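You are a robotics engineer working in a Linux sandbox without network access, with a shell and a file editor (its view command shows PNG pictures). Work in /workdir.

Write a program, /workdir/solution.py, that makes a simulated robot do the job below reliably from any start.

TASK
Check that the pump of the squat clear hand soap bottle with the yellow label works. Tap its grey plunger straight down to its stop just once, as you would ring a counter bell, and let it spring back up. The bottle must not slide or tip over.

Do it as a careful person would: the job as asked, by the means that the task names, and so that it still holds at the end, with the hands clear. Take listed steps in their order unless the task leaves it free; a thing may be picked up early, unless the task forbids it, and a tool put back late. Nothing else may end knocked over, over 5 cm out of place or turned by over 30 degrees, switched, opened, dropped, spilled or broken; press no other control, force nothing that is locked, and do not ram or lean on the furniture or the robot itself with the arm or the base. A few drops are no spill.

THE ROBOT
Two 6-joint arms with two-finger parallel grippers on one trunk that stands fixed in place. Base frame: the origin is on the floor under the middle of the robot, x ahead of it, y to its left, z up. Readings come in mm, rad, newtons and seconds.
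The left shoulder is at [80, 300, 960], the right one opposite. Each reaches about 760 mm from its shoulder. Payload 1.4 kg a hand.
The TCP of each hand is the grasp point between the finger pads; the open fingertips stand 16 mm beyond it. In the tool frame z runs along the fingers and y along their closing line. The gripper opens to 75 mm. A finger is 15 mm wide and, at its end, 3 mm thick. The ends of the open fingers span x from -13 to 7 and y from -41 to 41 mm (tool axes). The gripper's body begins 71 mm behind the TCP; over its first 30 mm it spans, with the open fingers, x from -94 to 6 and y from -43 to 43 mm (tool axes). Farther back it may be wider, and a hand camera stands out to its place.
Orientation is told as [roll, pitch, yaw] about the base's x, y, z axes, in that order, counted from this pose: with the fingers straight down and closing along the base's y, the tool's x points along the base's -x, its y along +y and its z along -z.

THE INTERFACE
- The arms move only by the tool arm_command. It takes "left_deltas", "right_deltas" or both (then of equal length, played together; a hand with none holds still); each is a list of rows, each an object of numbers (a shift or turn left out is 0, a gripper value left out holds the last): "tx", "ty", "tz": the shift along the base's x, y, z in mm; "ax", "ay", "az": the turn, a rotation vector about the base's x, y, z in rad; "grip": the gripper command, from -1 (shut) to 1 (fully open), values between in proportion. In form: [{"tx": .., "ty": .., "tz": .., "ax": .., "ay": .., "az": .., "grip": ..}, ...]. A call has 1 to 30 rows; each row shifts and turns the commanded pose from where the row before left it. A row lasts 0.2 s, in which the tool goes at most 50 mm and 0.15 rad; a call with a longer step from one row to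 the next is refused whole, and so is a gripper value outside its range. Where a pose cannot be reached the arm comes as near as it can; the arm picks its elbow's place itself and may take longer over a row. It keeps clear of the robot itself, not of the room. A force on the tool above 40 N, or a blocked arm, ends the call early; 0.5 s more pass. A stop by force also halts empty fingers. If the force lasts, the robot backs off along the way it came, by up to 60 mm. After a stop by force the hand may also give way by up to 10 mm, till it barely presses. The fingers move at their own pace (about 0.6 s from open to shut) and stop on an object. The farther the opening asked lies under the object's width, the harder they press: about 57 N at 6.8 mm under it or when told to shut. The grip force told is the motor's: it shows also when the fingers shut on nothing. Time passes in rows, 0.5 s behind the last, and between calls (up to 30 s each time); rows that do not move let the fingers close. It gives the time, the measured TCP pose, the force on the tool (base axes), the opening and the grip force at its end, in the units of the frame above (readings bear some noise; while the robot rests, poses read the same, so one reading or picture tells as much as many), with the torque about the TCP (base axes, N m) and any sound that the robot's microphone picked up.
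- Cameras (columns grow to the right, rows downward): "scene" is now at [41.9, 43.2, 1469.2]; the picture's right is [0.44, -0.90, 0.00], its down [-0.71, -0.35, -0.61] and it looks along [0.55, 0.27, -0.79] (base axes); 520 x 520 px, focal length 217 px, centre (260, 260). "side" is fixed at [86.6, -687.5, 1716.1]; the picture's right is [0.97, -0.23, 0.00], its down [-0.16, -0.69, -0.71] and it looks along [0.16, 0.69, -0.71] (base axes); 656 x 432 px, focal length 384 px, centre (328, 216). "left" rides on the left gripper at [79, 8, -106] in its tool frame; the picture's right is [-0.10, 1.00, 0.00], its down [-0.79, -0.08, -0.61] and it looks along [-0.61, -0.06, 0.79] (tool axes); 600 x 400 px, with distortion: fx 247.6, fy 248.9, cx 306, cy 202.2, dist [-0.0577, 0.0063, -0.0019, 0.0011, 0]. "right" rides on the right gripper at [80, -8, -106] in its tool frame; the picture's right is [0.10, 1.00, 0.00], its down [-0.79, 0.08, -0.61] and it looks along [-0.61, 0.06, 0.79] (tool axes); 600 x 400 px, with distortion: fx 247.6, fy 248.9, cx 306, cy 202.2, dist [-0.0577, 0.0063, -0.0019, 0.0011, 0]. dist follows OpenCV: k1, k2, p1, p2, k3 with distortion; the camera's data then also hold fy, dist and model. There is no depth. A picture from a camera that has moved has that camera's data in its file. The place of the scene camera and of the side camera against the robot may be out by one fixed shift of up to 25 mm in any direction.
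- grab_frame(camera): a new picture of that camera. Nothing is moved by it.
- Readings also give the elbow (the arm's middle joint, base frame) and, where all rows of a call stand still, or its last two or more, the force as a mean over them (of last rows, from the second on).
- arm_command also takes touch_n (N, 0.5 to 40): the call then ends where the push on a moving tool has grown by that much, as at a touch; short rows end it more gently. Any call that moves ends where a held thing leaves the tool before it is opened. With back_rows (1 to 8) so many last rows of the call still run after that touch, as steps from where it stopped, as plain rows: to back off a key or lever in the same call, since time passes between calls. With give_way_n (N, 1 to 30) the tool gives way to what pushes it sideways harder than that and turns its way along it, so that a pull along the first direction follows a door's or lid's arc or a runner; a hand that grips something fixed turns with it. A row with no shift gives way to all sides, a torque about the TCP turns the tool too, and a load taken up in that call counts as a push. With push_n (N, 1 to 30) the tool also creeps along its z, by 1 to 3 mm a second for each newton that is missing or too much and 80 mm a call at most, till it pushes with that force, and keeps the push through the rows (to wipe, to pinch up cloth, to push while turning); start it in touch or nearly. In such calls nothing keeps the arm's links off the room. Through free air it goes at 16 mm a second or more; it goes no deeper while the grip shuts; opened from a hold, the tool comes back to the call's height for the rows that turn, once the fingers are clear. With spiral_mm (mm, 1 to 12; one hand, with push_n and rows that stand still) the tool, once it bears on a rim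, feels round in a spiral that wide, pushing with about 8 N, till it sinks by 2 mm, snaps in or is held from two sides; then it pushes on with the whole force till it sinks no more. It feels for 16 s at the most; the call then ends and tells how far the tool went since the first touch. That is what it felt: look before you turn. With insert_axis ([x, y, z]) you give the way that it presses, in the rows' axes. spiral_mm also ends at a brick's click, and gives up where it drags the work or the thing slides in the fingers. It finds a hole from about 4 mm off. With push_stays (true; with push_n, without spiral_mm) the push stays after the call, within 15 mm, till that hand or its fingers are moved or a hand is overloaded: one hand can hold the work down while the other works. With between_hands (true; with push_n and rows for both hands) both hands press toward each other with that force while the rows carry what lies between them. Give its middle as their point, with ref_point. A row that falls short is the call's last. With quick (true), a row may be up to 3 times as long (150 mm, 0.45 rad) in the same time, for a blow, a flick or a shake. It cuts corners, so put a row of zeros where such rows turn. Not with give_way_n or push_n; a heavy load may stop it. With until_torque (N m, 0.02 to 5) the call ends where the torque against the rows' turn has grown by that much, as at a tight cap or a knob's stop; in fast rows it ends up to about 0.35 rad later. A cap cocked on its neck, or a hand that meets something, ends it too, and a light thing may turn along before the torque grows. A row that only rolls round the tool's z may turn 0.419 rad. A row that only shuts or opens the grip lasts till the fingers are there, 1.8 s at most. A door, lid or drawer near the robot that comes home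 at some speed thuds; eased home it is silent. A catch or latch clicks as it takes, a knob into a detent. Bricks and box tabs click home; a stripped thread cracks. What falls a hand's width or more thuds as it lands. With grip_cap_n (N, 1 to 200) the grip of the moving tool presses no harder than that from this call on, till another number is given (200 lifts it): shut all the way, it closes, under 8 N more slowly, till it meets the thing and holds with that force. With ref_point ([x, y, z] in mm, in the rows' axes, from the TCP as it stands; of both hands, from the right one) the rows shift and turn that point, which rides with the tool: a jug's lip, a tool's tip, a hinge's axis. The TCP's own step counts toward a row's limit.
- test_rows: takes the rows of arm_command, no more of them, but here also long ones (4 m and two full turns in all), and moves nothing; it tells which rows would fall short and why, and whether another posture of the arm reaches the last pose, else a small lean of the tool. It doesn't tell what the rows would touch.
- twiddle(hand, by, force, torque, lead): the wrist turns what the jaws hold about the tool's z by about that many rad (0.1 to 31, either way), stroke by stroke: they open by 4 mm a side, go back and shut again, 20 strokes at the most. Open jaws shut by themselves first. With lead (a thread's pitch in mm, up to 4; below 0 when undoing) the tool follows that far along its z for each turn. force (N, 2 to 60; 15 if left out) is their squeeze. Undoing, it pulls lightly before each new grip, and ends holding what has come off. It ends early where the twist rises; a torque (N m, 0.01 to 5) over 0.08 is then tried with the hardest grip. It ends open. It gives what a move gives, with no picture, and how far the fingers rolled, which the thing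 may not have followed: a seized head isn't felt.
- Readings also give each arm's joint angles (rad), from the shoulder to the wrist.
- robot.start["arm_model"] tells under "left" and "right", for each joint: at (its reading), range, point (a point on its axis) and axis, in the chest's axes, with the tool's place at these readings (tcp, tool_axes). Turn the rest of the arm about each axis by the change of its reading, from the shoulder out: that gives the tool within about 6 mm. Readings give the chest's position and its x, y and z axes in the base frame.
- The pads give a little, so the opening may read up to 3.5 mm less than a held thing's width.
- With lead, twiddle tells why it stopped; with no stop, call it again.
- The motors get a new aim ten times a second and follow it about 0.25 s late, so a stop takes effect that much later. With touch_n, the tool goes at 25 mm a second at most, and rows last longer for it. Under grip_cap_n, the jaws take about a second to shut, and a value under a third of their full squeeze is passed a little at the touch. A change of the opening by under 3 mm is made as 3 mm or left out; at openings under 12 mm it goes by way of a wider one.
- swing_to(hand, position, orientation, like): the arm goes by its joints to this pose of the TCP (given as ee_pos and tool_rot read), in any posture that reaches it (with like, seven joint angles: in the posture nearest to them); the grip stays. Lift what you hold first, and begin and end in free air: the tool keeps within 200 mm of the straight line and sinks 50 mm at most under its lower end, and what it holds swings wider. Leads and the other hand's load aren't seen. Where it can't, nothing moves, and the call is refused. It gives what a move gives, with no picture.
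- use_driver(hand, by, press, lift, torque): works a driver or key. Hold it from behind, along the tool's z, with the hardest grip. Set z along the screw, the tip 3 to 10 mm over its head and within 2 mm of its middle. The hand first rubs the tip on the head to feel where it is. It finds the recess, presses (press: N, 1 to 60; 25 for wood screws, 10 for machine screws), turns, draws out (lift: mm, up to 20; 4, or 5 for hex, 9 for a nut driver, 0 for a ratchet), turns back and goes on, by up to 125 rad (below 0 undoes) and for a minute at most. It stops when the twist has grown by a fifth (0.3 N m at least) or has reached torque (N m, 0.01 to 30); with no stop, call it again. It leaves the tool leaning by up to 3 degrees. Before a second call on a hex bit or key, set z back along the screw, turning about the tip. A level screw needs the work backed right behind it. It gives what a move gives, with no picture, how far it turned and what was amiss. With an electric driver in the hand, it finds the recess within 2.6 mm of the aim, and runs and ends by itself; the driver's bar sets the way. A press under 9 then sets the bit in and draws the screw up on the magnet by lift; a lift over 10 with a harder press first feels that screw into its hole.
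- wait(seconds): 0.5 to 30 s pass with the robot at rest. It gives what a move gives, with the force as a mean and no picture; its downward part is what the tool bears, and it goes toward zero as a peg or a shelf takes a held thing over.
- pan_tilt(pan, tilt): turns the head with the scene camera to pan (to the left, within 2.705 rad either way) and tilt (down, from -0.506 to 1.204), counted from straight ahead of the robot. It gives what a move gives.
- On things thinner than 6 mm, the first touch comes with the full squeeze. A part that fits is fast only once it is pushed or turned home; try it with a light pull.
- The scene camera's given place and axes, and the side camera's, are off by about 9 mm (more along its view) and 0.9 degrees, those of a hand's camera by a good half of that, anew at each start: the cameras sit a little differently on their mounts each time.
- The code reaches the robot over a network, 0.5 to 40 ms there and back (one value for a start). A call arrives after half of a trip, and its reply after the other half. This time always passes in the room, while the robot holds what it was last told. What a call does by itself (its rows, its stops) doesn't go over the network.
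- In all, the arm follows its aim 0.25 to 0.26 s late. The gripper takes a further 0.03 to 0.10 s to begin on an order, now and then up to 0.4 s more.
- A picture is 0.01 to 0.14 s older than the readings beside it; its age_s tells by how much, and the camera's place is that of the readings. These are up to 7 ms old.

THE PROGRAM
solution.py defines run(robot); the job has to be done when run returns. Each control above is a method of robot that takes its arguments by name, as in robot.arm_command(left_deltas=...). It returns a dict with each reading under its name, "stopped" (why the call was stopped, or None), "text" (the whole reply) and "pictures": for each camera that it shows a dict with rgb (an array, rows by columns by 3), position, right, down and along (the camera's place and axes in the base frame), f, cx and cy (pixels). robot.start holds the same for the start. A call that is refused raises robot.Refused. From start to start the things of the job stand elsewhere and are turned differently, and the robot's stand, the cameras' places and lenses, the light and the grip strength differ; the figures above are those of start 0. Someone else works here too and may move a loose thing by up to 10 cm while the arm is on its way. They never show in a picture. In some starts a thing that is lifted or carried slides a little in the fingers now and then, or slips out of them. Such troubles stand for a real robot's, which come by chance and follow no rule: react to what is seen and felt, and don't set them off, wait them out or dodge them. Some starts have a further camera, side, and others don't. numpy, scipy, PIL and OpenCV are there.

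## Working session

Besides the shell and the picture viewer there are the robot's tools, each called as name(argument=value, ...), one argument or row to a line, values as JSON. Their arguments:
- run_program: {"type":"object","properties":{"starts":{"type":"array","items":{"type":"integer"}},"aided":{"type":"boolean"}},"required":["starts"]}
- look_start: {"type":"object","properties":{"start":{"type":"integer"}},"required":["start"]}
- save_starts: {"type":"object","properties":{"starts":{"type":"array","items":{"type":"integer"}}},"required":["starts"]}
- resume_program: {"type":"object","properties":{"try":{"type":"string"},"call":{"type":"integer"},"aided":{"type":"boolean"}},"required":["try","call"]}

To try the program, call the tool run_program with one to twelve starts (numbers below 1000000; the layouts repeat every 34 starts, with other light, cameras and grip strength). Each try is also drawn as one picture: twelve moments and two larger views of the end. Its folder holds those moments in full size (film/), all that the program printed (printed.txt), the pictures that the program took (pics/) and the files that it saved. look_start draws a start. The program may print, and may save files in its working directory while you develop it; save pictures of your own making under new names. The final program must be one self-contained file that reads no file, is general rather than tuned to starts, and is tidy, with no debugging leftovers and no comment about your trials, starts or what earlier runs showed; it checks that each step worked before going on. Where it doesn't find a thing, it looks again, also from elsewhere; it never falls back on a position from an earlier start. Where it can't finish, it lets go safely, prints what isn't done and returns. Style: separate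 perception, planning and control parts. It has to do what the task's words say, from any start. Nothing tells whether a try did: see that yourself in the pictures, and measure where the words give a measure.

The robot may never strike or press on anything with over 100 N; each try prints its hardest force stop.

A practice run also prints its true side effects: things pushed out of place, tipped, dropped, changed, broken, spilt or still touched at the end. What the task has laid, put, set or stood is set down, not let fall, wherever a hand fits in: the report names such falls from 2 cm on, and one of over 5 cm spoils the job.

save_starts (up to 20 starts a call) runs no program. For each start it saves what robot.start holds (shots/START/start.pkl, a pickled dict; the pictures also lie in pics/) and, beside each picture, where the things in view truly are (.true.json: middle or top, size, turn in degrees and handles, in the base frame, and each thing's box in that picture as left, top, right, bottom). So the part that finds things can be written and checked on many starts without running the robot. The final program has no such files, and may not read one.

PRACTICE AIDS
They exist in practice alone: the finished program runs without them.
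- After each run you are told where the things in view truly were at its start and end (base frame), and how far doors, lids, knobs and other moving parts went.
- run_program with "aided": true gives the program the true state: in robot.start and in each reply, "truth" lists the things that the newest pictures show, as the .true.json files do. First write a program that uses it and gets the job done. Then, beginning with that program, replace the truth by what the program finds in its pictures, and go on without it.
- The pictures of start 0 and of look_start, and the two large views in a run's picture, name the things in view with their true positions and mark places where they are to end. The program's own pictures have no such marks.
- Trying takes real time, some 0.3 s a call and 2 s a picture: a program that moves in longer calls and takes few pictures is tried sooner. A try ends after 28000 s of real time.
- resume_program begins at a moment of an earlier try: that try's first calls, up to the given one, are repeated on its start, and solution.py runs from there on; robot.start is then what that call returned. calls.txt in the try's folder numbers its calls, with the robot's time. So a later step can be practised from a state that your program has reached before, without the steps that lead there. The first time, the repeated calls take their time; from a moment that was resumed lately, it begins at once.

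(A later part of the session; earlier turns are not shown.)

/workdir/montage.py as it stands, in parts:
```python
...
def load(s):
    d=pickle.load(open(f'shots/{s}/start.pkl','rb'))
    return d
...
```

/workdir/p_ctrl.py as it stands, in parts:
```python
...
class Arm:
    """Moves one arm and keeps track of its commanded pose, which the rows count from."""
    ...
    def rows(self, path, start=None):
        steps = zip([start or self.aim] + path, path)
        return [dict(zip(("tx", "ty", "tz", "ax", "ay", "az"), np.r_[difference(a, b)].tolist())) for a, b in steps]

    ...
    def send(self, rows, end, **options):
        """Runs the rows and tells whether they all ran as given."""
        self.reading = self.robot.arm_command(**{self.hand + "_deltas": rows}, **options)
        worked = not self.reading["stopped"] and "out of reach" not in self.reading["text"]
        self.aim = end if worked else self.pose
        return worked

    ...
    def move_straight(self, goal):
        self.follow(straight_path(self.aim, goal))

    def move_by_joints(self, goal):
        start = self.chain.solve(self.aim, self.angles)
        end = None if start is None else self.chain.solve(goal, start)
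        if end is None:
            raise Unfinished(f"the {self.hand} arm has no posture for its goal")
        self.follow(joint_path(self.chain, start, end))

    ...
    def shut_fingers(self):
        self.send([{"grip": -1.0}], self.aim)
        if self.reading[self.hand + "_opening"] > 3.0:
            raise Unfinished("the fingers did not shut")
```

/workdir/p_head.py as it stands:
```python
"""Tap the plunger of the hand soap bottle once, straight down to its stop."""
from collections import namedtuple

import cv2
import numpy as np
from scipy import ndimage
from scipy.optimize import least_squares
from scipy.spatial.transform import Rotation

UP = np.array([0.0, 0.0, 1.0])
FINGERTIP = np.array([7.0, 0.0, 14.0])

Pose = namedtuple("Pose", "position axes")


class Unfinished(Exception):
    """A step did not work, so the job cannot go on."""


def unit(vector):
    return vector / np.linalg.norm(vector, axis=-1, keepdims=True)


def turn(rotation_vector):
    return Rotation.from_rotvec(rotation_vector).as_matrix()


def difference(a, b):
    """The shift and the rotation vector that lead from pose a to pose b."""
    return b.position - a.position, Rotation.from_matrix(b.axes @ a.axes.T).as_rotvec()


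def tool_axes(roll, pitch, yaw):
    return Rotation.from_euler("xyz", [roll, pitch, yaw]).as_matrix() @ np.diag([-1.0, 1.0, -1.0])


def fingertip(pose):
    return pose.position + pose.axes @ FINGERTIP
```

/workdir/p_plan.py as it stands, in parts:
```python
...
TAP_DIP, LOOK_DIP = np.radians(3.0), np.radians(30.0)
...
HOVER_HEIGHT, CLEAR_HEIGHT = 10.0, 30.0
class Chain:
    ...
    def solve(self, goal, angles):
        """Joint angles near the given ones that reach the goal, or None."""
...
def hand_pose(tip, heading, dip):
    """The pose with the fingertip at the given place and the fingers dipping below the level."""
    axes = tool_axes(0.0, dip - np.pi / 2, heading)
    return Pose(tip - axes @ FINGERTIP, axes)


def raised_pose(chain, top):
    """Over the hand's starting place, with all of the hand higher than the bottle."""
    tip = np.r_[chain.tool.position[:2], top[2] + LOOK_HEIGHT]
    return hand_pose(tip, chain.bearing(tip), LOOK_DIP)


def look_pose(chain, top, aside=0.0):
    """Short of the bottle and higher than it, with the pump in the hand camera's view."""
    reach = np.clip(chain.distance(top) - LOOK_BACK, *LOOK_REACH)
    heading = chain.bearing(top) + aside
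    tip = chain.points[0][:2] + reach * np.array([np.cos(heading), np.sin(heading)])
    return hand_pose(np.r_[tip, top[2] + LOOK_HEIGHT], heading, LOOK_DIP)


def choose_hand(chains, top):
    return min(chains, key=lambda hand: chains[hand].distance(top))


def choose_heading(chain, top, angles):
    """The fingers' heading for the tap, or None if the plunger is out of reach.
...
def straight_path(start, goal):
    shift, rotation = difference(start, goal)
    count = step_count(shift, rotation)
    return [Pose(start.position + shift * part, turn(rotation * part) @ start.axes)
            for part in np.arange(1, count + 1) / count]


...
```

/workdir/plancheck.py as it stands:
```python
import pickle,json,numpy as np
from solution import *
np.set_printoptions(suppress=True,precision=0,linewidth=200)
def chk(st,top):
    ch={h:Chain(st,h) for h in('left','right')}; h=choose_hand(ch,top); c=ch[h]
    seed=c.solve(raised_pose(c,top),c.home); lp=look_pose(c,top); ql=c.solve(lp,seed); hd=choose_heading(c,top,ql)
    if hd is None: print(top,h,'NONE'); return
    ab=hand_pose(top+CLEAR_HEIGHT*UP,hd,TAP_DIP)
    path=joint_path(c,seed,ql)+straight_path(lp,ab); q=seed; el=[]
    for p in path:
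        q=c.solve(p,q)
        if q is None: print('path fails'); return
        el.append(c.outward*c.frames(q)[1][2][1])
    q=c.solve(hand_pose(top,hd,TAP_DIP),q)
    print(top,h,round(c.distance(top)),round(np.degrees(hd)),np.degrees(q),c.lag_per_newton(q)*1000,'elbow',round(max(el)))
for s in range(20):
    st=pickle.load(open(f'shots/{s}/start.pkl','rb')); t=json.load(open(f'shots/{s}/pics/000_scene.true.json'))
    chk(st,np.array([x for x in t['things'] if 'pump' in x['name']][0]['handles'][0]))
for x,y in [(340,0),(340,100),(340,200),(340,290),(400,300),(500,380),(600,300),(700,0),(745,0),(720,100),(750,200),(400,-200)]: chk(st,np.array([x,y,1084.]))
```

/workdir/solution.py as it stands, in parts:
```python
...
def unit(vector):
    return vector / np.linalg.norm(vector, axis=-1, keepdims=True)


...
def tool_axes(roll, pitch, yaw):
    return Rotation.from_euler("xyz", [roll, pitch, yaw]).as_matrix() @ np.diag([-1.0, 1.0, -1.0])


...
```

```bash
cd /workdir; python3 -c "
import pickle
st,log=pickle.load(open('runs/007_start1/log.pkl','rb'))
print(st.keys())
for t,h,r,rd in log:
    print(t,h,r.keys())
    break
r=log[2][2]; print({k:(v if k!='rgb' else v.shape) for k,v in r['pictures'][log[2][1]].items()})
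print(r['truth']); print(r['text'])
print(log[2][3]['text'])
print(st['arm_model']['left'])
"
```

```text
dict_keys(['stopped', 'text', 'clock', 'left_ee_pos', 'left_tool_rot', 'left_ft_force', 'left_moment', 'left_opening', 'left_grasp_force', 'left_joint angles', 'left_elbow', 'right_ee_pos', 'right_tool_rot', 'right_ft_force', 'right_moment', 'right_opening', 'right_grasp_force', 'right_joint angles', 'right_elbow', 'chest position', 'chest axes', 'head pan, tilt', 'truth', 'pictures', 'arm_model'])
travel left dict_keys(['stopped', 'text', 'taken', 'truth', 'pictures'])
{'position': array([ 320.3,  180.1, 1134.5]), 'right': array([0.4811, 0.8729, 0.0807]), 'down': array([-0.1456, -0.0112,  0.9893]), 'along': array([ 0.8645, -0.4877,  0.1217]), 'f': 247.6, 'cx': 306.0, 'cy': 202.2, 'fy': 248.9, 'dist': array([-0.0577,  0.0063, -0.0019,  0.0011,  0.    ]), 'model': 'radial', 'age_s': 0.04, 'rgb': (400, 600, 3)}
[{'name': 'grey hand soap pump', 'centre': [500.0, 87.0, 1074.0], 'handles': [[499.0, 85.0, 1084.0]], 'moves': 'slides', 'axis': [0.0, 0.0, -1.0], 'now': -0.0, 'shut_open': [0.0, 12.0]}, {'name': 'hand soap bottle', 'centre': [499.0, 85.0, 980.0], 'size': [82.0, 42.0, 141.0], 'yaw': 165.0, 'tilt': 0, 'foot_top_z': [910.0, 1051.0]}, {'name': 'odds drawer', 'centre': [507.0, 174.0, 748.0], 'handles': [[294.0, 174.0, 768.0]], 'moves': 'slides', 'axis': [-1.0, 0.0, 0.0], 'now': 0.0, 'shut_open': [0.0, 400.0]}, {'name': 'utensil drawer', 'centre': [507.0, -373.0, 748.0], 'handles': [[294.0, -373.0, 768.0]], 'moves': 'slides', 'axis': [-1.0, 0.0, 0.0], 'now': 0.0, 'shut_open': [0.0, 400.0]}]
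taken
clock: 6.0
left_ee_pos: [436.9, 116.2, 1148.6]
left_tool_rot: [-0.003, -1.037, -0.45]
left_ft_force: [-2.4, 1.8, -2.4]
left_mean force: [-2.37, 1.9, -2.77]
left_moment: [-0.04, 0.04, 0.0]
left_opening: 0.0
left_grasp_force: 37.8
left_joint angles: [0.452, -0.086, 0.0, 1.548, 0.641, 1.569, 0.002]
left_elbow: [57.8, 301.3, 1222.8]
right_ee_pos: [237.8, -462.4, 1034.5]
right_tool_rot: [-0.005, -0.003, -0.004]
right_ft_force: [0.2, -0.2, -0.3]
right_mean force: [0.06, 0.1, 0.11]
right_moment: [-0.01, -0.04, 0.02]
right_opening: 75.0
right_grasp_force: 0.1
right_joint angles: [-0.63, 0.024, 0.0, 1.583, 1.527, 1.574, -0.628]
right_elbow: [81.0, -315.1, 1224.1]
left joints allow a turn about the tool's z of: [2.094, -2.094]
chest position: [0.0, 0.1, 960.1]
chest axes: [[1.0, 0.0, 0.0], [0.0, 1.0, 0.0], [0.0, 0.0, 1.0]]
head pan, tilt: [-0.012, 0.756]
{'at': [0.00052, 0.08325, 0.0, 1.52489, 1.52856, 1.56294, -0.00471], 'range': [[-2.58309, 3.01942], [-1.53589, 2.05949], [0.0, 0.0], [0.03491, 3.05433], [-1.53589, 1.53589], [0.03491, 3.10669], [-2.05949, 2.05949]], 'point': [[60.0, 300.0, -40.9], [80.0, 300.0, 0.0], [80.0, 300.0, 0.0], [101.9, 300.0, 263.1], [349.0, 299.8, 313.9], [388.9, 299.8, 240.1], [349.5, 299.6, 204.6]], 'axis': [[0.0, 0.0, -1.0], [0.0006, 1.0, 0.0], [0.0, 0.0, 0.0], [0.0006, 1.0, 0.0], [0.0006, 1.0, 0.0], [1.0, -0.0006, 0.005], [-0.005, 0.0079, 1.0]], 'slides': [False, False, False, False, False, False, False], 'tcp': [306.2, 298.7, 73.4], 'tool_axes': [[-1.0, 0.0052, -0.005], [0.0053, 1.0, -0.0079], [0.005, -0.0079, -1.0]]}
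```

```bash
cd /workdir; cat > e7.py <<'E'

import pickle
def thing(r,n): return [t for t in r['truth'] if n in t['name']][0]
def run(robot):
    np.set_printoptions(suppress=True,precision=1,linewidth=200)
    st=robot.start; log=[]
    top=np.array(thing(st,'pump')['handles'][0])
    arms={h:Arm(robot,h) for h in('left','right')}
    a=arms[choose_hand({h:x.chain for h,x in arms.items()},top)]
    a.move_straight(raised_pose(a.chain,top))
    a.move_by_joints(look_pose(a.chain,top))
    a.shut_fingers()
    hd=choose_heading(a.chain,top,a.angles)
    path=straight_path(a.aim,hand_pose(top+CLEAR_HEIGHT*UP,hd,TAP_DIP))
    q=a.angles
    for p in path:
        q=a.chain.solve(p,q); print(p.position,np.degrees(q))
    print(robot.test_rows(left_deltas=a.rows(path))['text'])
    a.send(a.rows(path),path[-1]); print(a.reading['text'])
E
cat p_head.py p_plan.py p_ctrl.py e7.py > solution.py
```

```text
(no output)
```

run_program(
  starts=[0],
  aided=true,
)

```text
start 0: the program ran to its end; ended at 6 s after 7 calls; force stops 0; side effects: none; picture: runs/008_start0/film.png
truly, at the start (base frame, mm): grey hand soap pump middle [380.0, 193.0, 1074.0], slid to -0.0 (shut 0.0, open 12.0); hand soap bottle middle [378.0, 192.0, 980.0], turned 113.0 degrees; odds drawer middle [507.0, 174.0, 748.0], slid to 0.0 (shut 0.0, open 400.0); utensil drawer middle [507.0, -373.0, 748.0], slid to 0.0 (shut 0.0, open 400.0)
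truly, at the end (base frame, mm): grey hand soap pump middle [380.0, 193.0, 1074.0], slid to -0.0 (shut 0.0, open 12.0); hand soap bottle middle [378.0, 192.0, 980.0], turned 113.0 degrees; utensil drawer middle [507.0, -373.0, 748.0], slid to 0.0 (shut 0.0, open 400.0); odds drawer middle [507.0, 174.0, 748.0], slid to 0.0 (shut 0.0, open 400.0)
truly, parts that move: grey hand soap pump slides from 0 (shut) to 12 (open) mm: -0 at the start, -0 to -0 on the way, -0 at the end; odds drawer slides from 0 (shut) to 400 (open) mm: 0 at the start, 0 to 0 on the way, 0 at the end; utensil drawer slides from 0 (shut) to 400 (open) mm: 0 at the start, 0 to 0 on the way, 0 at the end
[ 319.6  210.6 1148.3] [ 24.6 -36.7 110.9  43.  100.3   4. ]
[ 326.1  207.2 1144.5] [ 30.2 -37.4 114.7  37.8 110.7   7.3]
[ 332.7  203.8 1140.7] [ 35.2 -37.2 118.1  32.5 120.8  10. ]
[ 339.3  200.3 1136.9] [ 39.5 -36.2 121.3  26.8 130.4  12. ]
[ 345.8  196.9 1133.1] [ 43.  -34.3 124.1  20.5 139.3  13.2]
[ 352.4  193.5 1129.3] [ 45.7 -31.8 126.6  13.3 147.5  13.5]
[ 358.9  190.1 1125.5] [ 47.6 -28.4 128.9   4.5 155.1  12.6]
[ 365.5  186.6 1121.7] [ 49.  -24.3 131.2  -7.1 161.9   9.3]
every row is in reach
clock: 6.5
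left_ee_pos: [345.1, 216.2, 1139.2]
left_tool_rot: [0.168, -1.288, -0.072]
left_ft_force: [1.7, 0.5, 0.8]
left_moment: [-0.01, 0.04, 0.04]
left_opening: 0.0
left_grasp_force: 43.5
left_joint angles: [0.632, -0.634, 0.0, 2.117, 0.457, 2.272, 0.195]
left_elbow: [-50.1, 380.0, 1173.1]
right_ee_pos: [235.7, -461.6, 1034.1]
right_tool_rot: [-0.002, 0.005, -0.005]
right_ft_force: [-0.2, -0.3, 0.4]
right_moment: [0.02, 0.0, 0.0]
right_opening: 75.1
right_grasp_force: 0.1
right_joint angles: [-0.632, 0.024, 0.0, 1.585, 1.534, 1.576, -0.627]
right_elbow: [82.0, -316.0, 1223.9]
left joints allow a turn about the tool's z of: [2.269, -1.92]
the left forearm leant on something, up to 32 N
chest position: [0.0, 0.0, 959.9]
chest axes: [[1.0, 0.0, 0.0], [0.0, 1.0, 0.0], [0.0, 0.0, 1.0]]
head pan, tilt: [0.457, 0.913]
stops so far: 1
stopped in row 6 (left hand): the arm was blocked (forearm on something outside); the commanded pose is now the measured one
```

View /workdir/runs/008_start0/film.png

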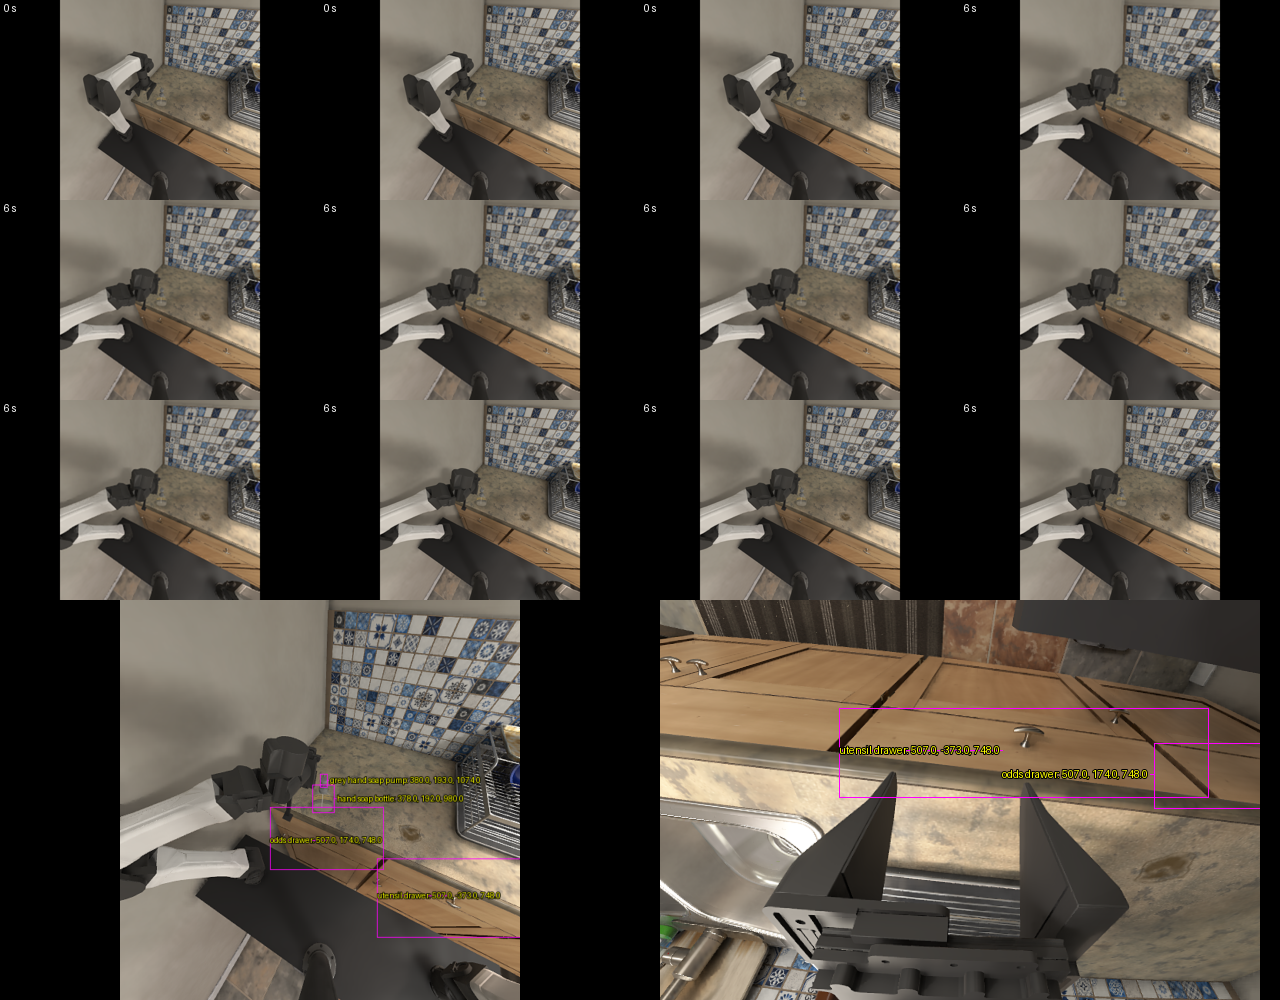

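```bash
cd /workdir; python3 plancheck.py; ls runs/008_start0/film
```

```text
[ 378.  192. 1084.] left 336 23 [ 49. -23. 138. -14. 162.   9.] [ 0.  3.  5. 13. -3. -0.] elbow 388
[ 499.   85. 1084.] left 489 28 [ 47.  16. 101. -15. 164.  11.] [ 0.  5.  5. 12. -3. -0.] elbow 319
[ 499.  -18. 1084.] right 522 -21 [ 52.  22.  92. -14. 163.  10.] [ 0.  6.  5. 12. -3. -0.] elbow 309
[ 532.   37. 1084.] left 540 28 [ 48.  28.  83.  -9. 165.  11.] [ 0.  6.  5. 12. -4. -0.] elbow 316
[ 511.   27. 1084.] left 527 23 [ 50.  24.  90. -14. 162.  10.] [ 0.  6.  5. 13. -3. -0.] elbow 318
[ 514. -136. 1084.] right 483 -34 [ 41.  15. 102. -15. 164.  11.] [ 0.  5.  5. 12. -3. -0.] elbow 314
[ 645.   20. 1084.] left 649 22 [ 40.  50.  49.  -3. 152.   6.] [ 0.  8.  5. 16. -2. -0.] elbow 309
[ 596.   47. 1084.] left 593 32 [ 42.  41.  63.  -4. 163.  10.] [ 0.  7.  5. 12. -3. -0.] elbow 310
[ 465.  -96. 1084.] right 453 -24 [ 49.   7. 112. -19. 163.  10.] [ 0.  5.  5. 12. -3.  0.] elbow 322
[ 541. -160. 1084.] right 501 -38 [ 36.  18.  98. -15. 164.  10.] [ 0.  6.  5. 12. -3. -0.] elbow 311
[ 567.   15. 1084.] left 581 28 [ 46.  38.  68.  -5. 164.  10.] [ 0.  7.  5. 12. -3.  0.] elbow 305
[ 580.   98. 1084.] left 558 36 [ 39.  32.  77.  -8. 165.  11.] [ 0.  6.  5. 12. -3. -0.] elbow 310
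[ 531.   -3. 1084.] right 557 -25 [ 50.  32.  77.  -8. 165.  11.] [ 0.  6.  5. 12. -3.  0.] elbow 302
[ 474.   77. 1084.] left 470 26 [ 50.  12. 105. -16. 165.  11.] [ 0.  5.  5. 12. -3. -0.] elbow 322
[ 615.   -9. 1084.] right 627 -26 [ 43.  48.  51.  -1. 159.   8.] [ 0.  7.  5. 14. -2. -0.] elbow 300
[ 621.   90. 1084.] left 599 36 [ 37.  43.  60.  -2. 163.  10.] [ 0.  7.  5. 12. -3. -0.] elbow 309
[ 586.   58. 1084.] left 579 32 [ 42.  37.  69.  -6. 164.  10.] [ 0.  7.  5. 12. -3. -0.] elbow 311
[ 506.    9. 1084.] left 533 21 [ 52.  25.  89. -14. 162.   9.] [ 0.  6.  5. 13. -3. -0.] elbow 318
[ 506.  165. 1084.] left 466 37 [ 38.  11. 106. -15. 165.  12.] [ 0.  5.  5. 12. -4.  0.] elbow 314
[ 526.   15. 1084.] left 546 26 [ 50.  30.  81.  -9. 165.  11.] [ 0.  6.  5. 12. -3. -0.] elbow 316
[ 340.    0. 1084.] left 410 1 [ 71.  -3. 123. -19. 162.   9.] [ 0.  4.  5. 13. -3. -0.] elbow 366
[ 340.  100. 1084.] left 344 9 [ 65. -19. 135. -14. 165.  11.] [ 0.  3.  5. 12. -3. -0.] elbow 405
[ 340.  200. 1084.] left 297 -20 [ 20. -57. 151.  -0.  90.  -0.] [ 0.  3.  6. 25.  0. -0.] elbow 366
[ 340.  290. 1084.] left 280 7 [ 17. -61. 151.   3. 114.   1.] [ 0.  3.  6. 24. -0. -0.] elbow 359
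[ 400.  300. 1084.] left 340 45 [ 30. -20. 135. -13. 165.  11.] [ 0.  3.  5. 12. -3. -0.] elbow 351
[ 500.  380. 1084.] left 447 61 [ 12.   6. 113. -18. 163.  10.] [ 0.  5.  5. 12. -3. -0.] elbow 302
[ 600.  300. 1084.] left 540 57 [ 19.  28.  83.  -9. 165.  11.] [ 0.  6.  5. 12. -4. -0.] elbow 300
[ 700.    0. 1084.] left 707 -1 [ 33.  51.  48.  -5. 121.   2.] [ 0.  9.  6. 22. -1. -0.] elbow 309
[ 745.    0. 1084.] left NONE
[ 720.  100. 1084.] left 690 13 [ 26.  49.  52.  -7. 129.   2.] [ 0.  8.  6. 21. -1. -0.] elbow 306
[ 750.  200. 1084.] left 697 19 [ 17.  49.  51.  -6. 125.   2.] [ 0.  8.  6. 22. -1. -0.] elbow 303
[ 400. -200. 1084.] right 354 -29 [ 45. -17. 133. -16. 163.  10.] [ 0.  4.  5. 12. -3. -0.] elbow 370
00_0s.png
01_0s.png
02_0s.png
03_6s.png
04_6s.png
05_6s.png
06_6s.png
07_6s.png
08_6s.png
09_6s.png
10_6s.png
11_6s.png
```

```bash
cd /workdir; python3 -c "
import json,pickle,numpy as np
for s in range(20):
    st=pickle.load(open(f'shots/{s}/start.pkl','rb'))
    th={}
    for c in ('scene','side'):
        for t in json.load(open(f'shots/{s}/pics/000_{c}.true.json'))['things']: th[t['name']]=t
    d=th.get('odds drawer'); b=th['hand soap bottle']
    print(s,d and (d['centre'],d['axis']),b['centre'],b['yaw'],np.round(st['left_ee_pos']),np.round(st['right_ee_pos']),[k for k in th if 'soap' not in k and 'odds' not in k and 'utensil' not in k])
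"
```

```text
0 ([507.0, 174.0, 748.0], [-1.0, 0.0, 0.0]) [378.0, 192.0, 980.0] 113.0 [ 305.  300. 1033.] [ 236. -462. 1034.] []
1 ([507.0, 174.0, 748.0], [-1.0, 0.0, 0.0]) [499.0, 85.0, 980.0] 165.0 [ 306.  299. 1033.] [ 238. -462. 1034.] []
2 ([657.0, 224.0, 748.0], [-1.0, 0.0, 0.0]) [499.0, -18.0, 980.0] -37.0 [398. 300. 885.] [ 396. -302.  884.] []
3 ([507.0, 174.0, 748.0], [-1.0, 0.0, 0.0]) [532.0, 37.0, 980.0] -20.0 [ 306.  301. 1034.] [ 236. -463. 1035.] []
4 ([607.0, 174.0, 748.0], [-1.0, 0.0, 0.0]) [511.0, 27.0, 980.0] 109.0 [307. 300. 884.] [ 306. -302.  884.] []
5 ([557.0, 174.0, 748.0], [-1.0, 0.0, 0.0]) [514.0, -136.0, 980.0] 98.0 [307. 303. 885.] [ 307. -301.  884.] []
6 ([507.0, 174.0, 748.0], [-1.0, 0.0, 0.0]) [645.0, 20.0, 980.0] -76.0 [ 306.  302. 1033.] [ 237. -464. 1035.] []
7 ([507.0, 174.0, 748.0], [-1.0, 0.0, 0.0]) [596.0, 47.0, 980.0] -101.0 [ 310.  300. 1033.] [ 237. -462. 1034.] []
8 ([507.0, 174.0, 748.0], [-1.0, 0.0, 0.0]) [465.0, -96.0, 980.0] -16.0 [ 306.  298. 1033.] [ 236. -463. 1034.] []
9 ([557.0, 174.0, 748.0], [-1.0, 0.0, 0.0]) [541.0, -160.0, 980.0] 19.0 [307. 299. 885.] [ 306. -300.  884.] []
10 ([707.0, 174.0, 748.0], [-1.0, 0.0, 0.0]) [567.0, 15.0, 980.0] -24.0 [398. 303. 886.] [ 397. -301.  884.] []
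11 ([507.0, 224.0, 748.0], [-1.0, 0.0, 0.0]) [580.0, 98.0, 980.0] 8.0 [ 306.  300. 1032.] [ 241. -467. 1034.] []
12 ([507.0, 374.0, 748.0], [-1.0, 0.0, 0.0]) [531.0, -3.0, 980.0] -153.0 [ 306.  302. 1033.] [ 238. -461. 1034.] []
13 ([507.0, 174.0, 748.0], [-1.0, 0.0, 0.0]) [474.0, 77.0, 980.0] 142.0 [ 306.  301. 1034.] [ 237. -463. 1035.] []
14 ([507.0, 174.0, 748.0], [-1.0, 0.0, 0.0]) [615.0, -9.0, 980.0] 173.0 [ 306.  301. 1033.] [ 237. -463. 1035.] []
15 ([507.0, 174.0, 748.0], [-1.0, 0.0, 0.0]) [621.0, 90.0, 980.0] -171.0 [ 306.  299. 1033.] [ 237. -462. 1034.] []
16 ([557.0, 174.0, 748.0], [-1.0, 0.0, 0.0]) [586.0, 58.0, 980.0] -94.0 [309. 301. 886.] [ 303. -300.  885.] []
17 ([607.0, 174.0, 748.0], [-1.0, 0.0, 0.0]) [506.0, 9.0, 980.0] 158.0 [307. 300. 885.] [ 307. -298.  885.] []
18 ([557.0, 174.0, 748.0], [-1.0, 0.0, 0.0]) [506.0, 165.0, 980.0] 5.0 [305. 300. 884.] [ 306. -302.  884.] []
19 ([507.0, 174.0, 748.0], [-1.0, 0.0, 0.0]) [526.0, 15.0, 980.0] -8.0 [ 305.  302. 1033.] [ 235. -461. 1034.] []
```

View /workdir/start0/pics/000_side.png

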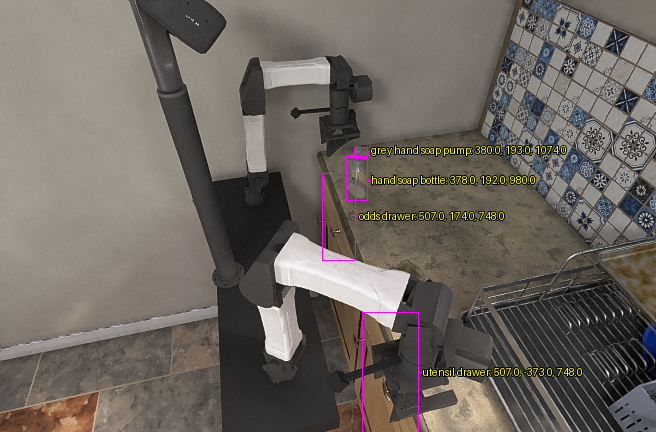

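```bash
cd /workdir; cat > crops.py <<'E'
import pickle,sys,cv2,numpy as np
tag=sys.argv[1]; x0,y0,x1,y1,k,n=map(int,sys.argv[2].split(','))
out=[]
for run in sys.argv[3:]:
    st,log=pickle.load(open(run+'/log.pkl','rb'))
    e=[x for x in log if x[0]==tag]
    if not e: continue
    im=e[-1][2]['pictures'][e[-1][1]]['rgb'][y0:y1,x0:x1,::-1]
    im=cv2.resize(im[::-1,::-1],None,fx=k,fy=k,interpolation=cv2.INTER_CUBIC)
    cv2.putText(im,run.split('/')[-1][4:],(5,18),0,0.6,(0,255,255),1); out.append(im)
while len(out)%n: out.append(out[0]*0)
cv2.imwrite('view/a.png',np.vstack([np.hstack(out[i:i+n]) for i in range(0,len(out),n)]))
E
python3 crops.py hover 245,0,365,200,3,5 runs/007_start{1..9}
```

```text
(no output)
```

View /workdir/view/a.png

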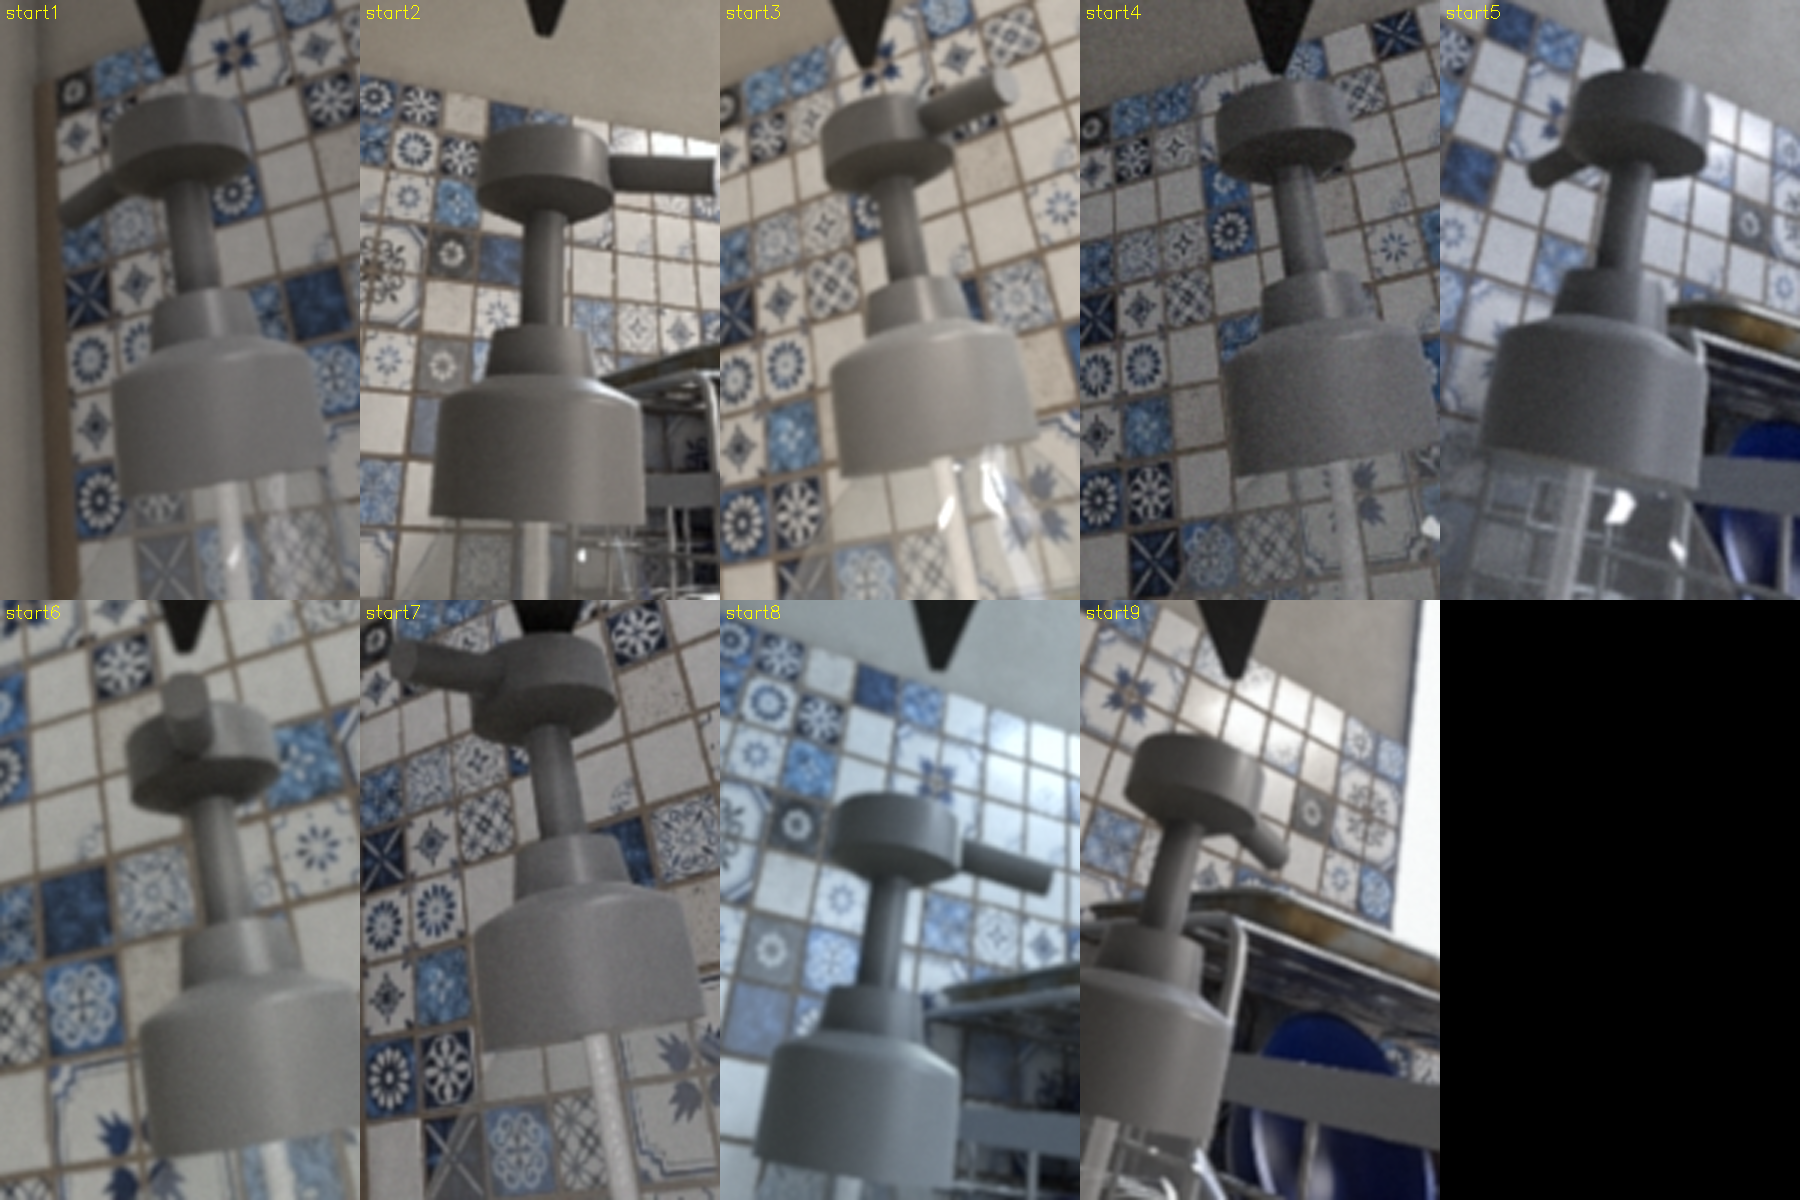

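```bash
cd /workdir; cat > fing.py <<'E'
import pickle,sys,cv2,numpy as np
rows=[]
for s in range(0,10,2):
    st,log=pickle.load(open(f'runs/007_start{s}/log.pkl','rb')); h=log[0][1]
    ims=[st['pictures'][h]['rgb']]+[[x for x in log if x[0]==t][-1][2]['pictures'][h]['rgb'] for t in('travel','open')]
    ims.append(np.max(ims,0))
    rows.append(np.hstack([cv2.resize(i[140:250,190:410,::-1],None,fx=2,fy=2,interpolation=cv2.INTER_CUBIC) for i in ims]))
cv2.imwrite('view/a.png',np.vstack(rows))
E
python3 fing.py
```

```text
(no output)
```

View /workdir/view/a.png

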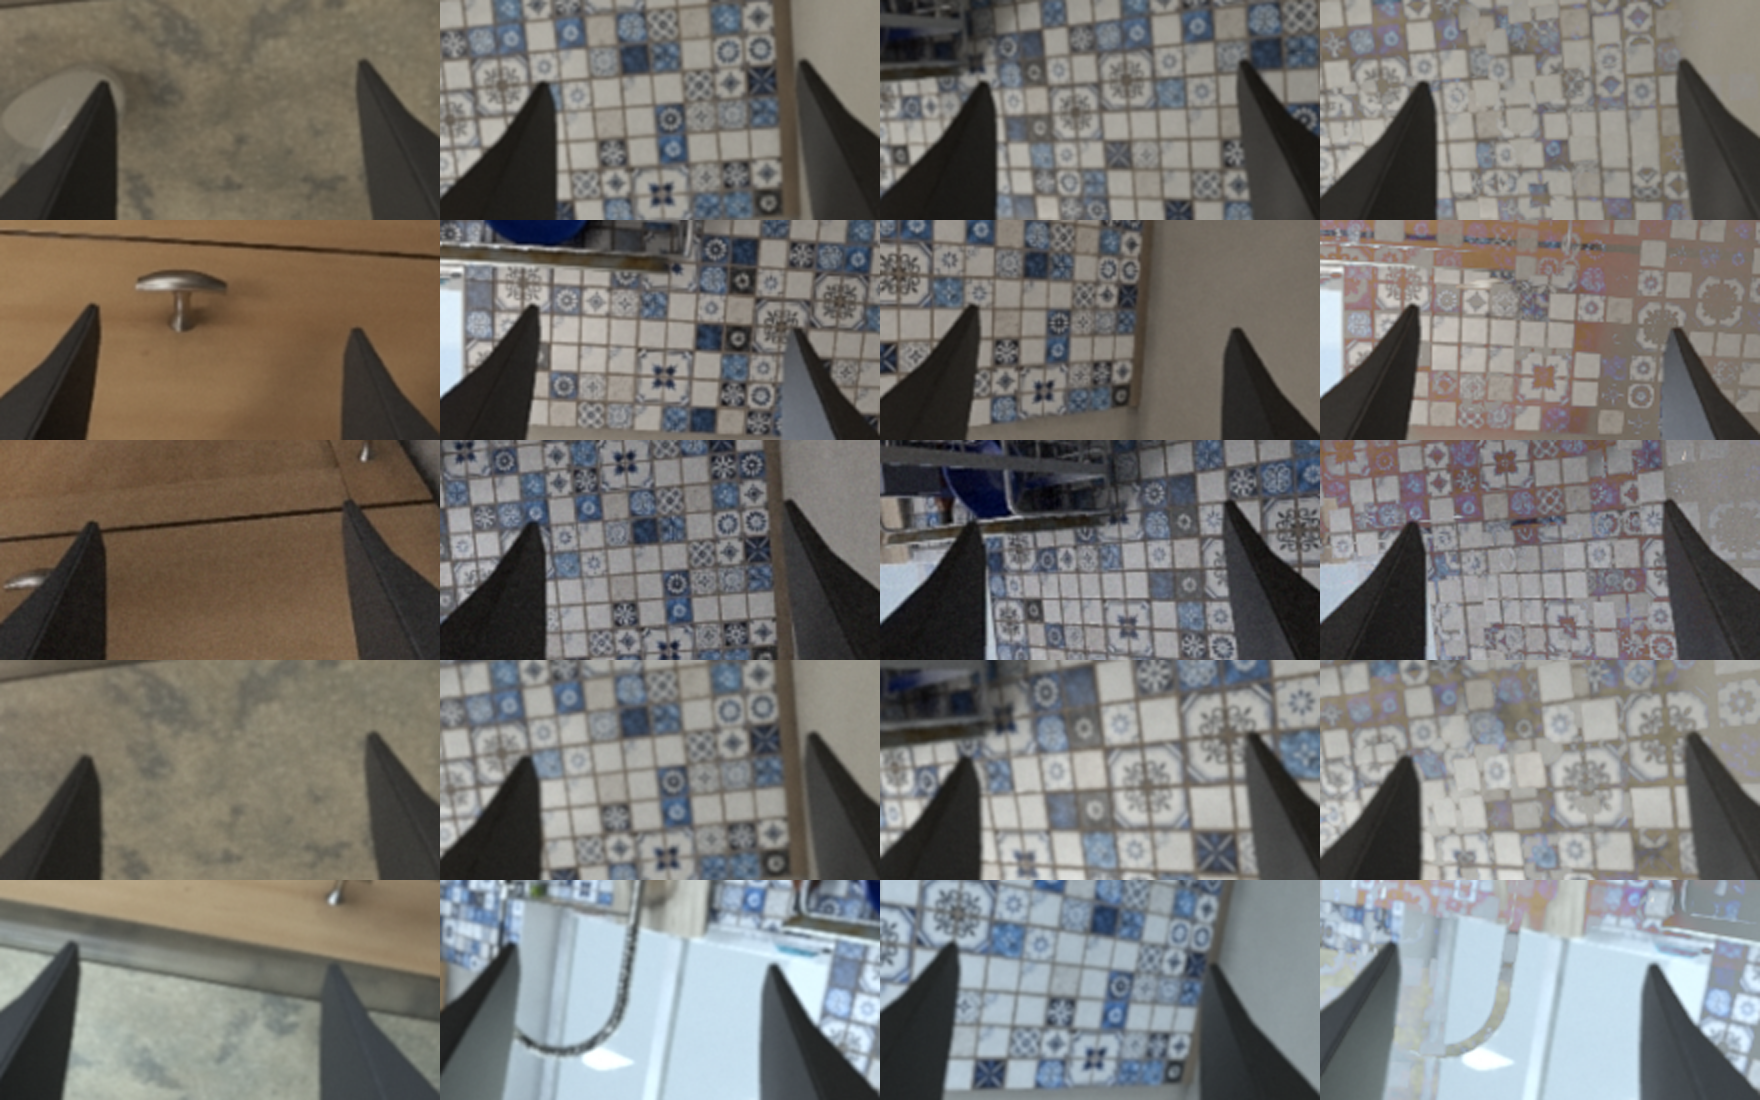

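```bash
cd /workdir; cat > cam.py <<'E'
from solution import *
class Cam:
    def __init__(s,p):
        s.position=np.array(p['position']); s.axes=Rotation.from_matrix(np.array([p['right'],p['down'],p['along']]).T).as_matrix()
        s.K=np.array([[p['f'],0,p['cx']],[0,p.get('fy',p['f']),p['cy']],[0,0,1]]); s.dist=np.array(p.get('dist',np.zeros(5)),float)
    def project(s,P):
        q=(np.reshape(P,(-1,3))-s.position)@s.axes
        return cv2.projectPoints(q,np.zeros(3),np.zeros(3),s.K,s.dist)[0][:,0]
    def ray(s,uv):
        n=cv2.undistortPoints(np.array(uv,float).reshape(-1,1,2),s.K,s.dist)[:,0]
        return unit(np.c_[n,np.ones(len(n))])@s.axes.T
def toolcam(p,rd,h):
    c=Cam(p); A=tool_axes(*rd[h+'_tool_rot']); c.position=A.T@(c.position-rd[h+'_ee_pos']); c.axes=A.T@c.axes; return c
E
cat > fing.py <<'E'
import pickle,sys,cv2,numpy as np
from cam import *
np.set_printoptions(suppress=True,precision=2)
rows=[]
for s,h in ((6,'left'),(3,'left'),(2,'right')):
    st=pickle.load(open(f'shots/{s}/start.pkl','rb')); p=st['pictures'][h]; c=toolcam(p,st,h); print(c.position,c.axes.T.ravel())
    im=p['rgb'][155:235,210:410,::-1].astype(float); im=(255*(im/im.max())**0.7).astype(np.uint8)
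    im=cv2.resize(im,None,fx=8,fy=8,interpolation=cv2.INTER_CUBIC)
    for y in(-37.5,37.5):
        for P in ([7,y,16],[7,y,0],[7,y,-16],[-13,y,0],[-3,y,16]):
            u=(c.project(np.array(P,float))[0]-[210,155]+0.5)*8-0.5; cv2.circle(im,tuple(np.int32(u)),3,(0,0,255),-1)
    rows.append(im)
cv2.imwrite('view/a.png',np.vstack(rows))
E
python3 fing.py
```

```text
[  80.31    7.3  -106.54] [-0.1   1.    0.   -0.79 -0.08 -0.61 -0.61 -0.06  0.79]
[  79.66    7.64 -105.53] [-0.1   1.    0.   -0.79 -0.08 -0.61 -0.61 -0.06  0.79]
[  79.82   -7.23 -105.83] [ 0.1   1.    0.   -0.79  0.08 -0.61 -0.61  0.06  0.79]
```

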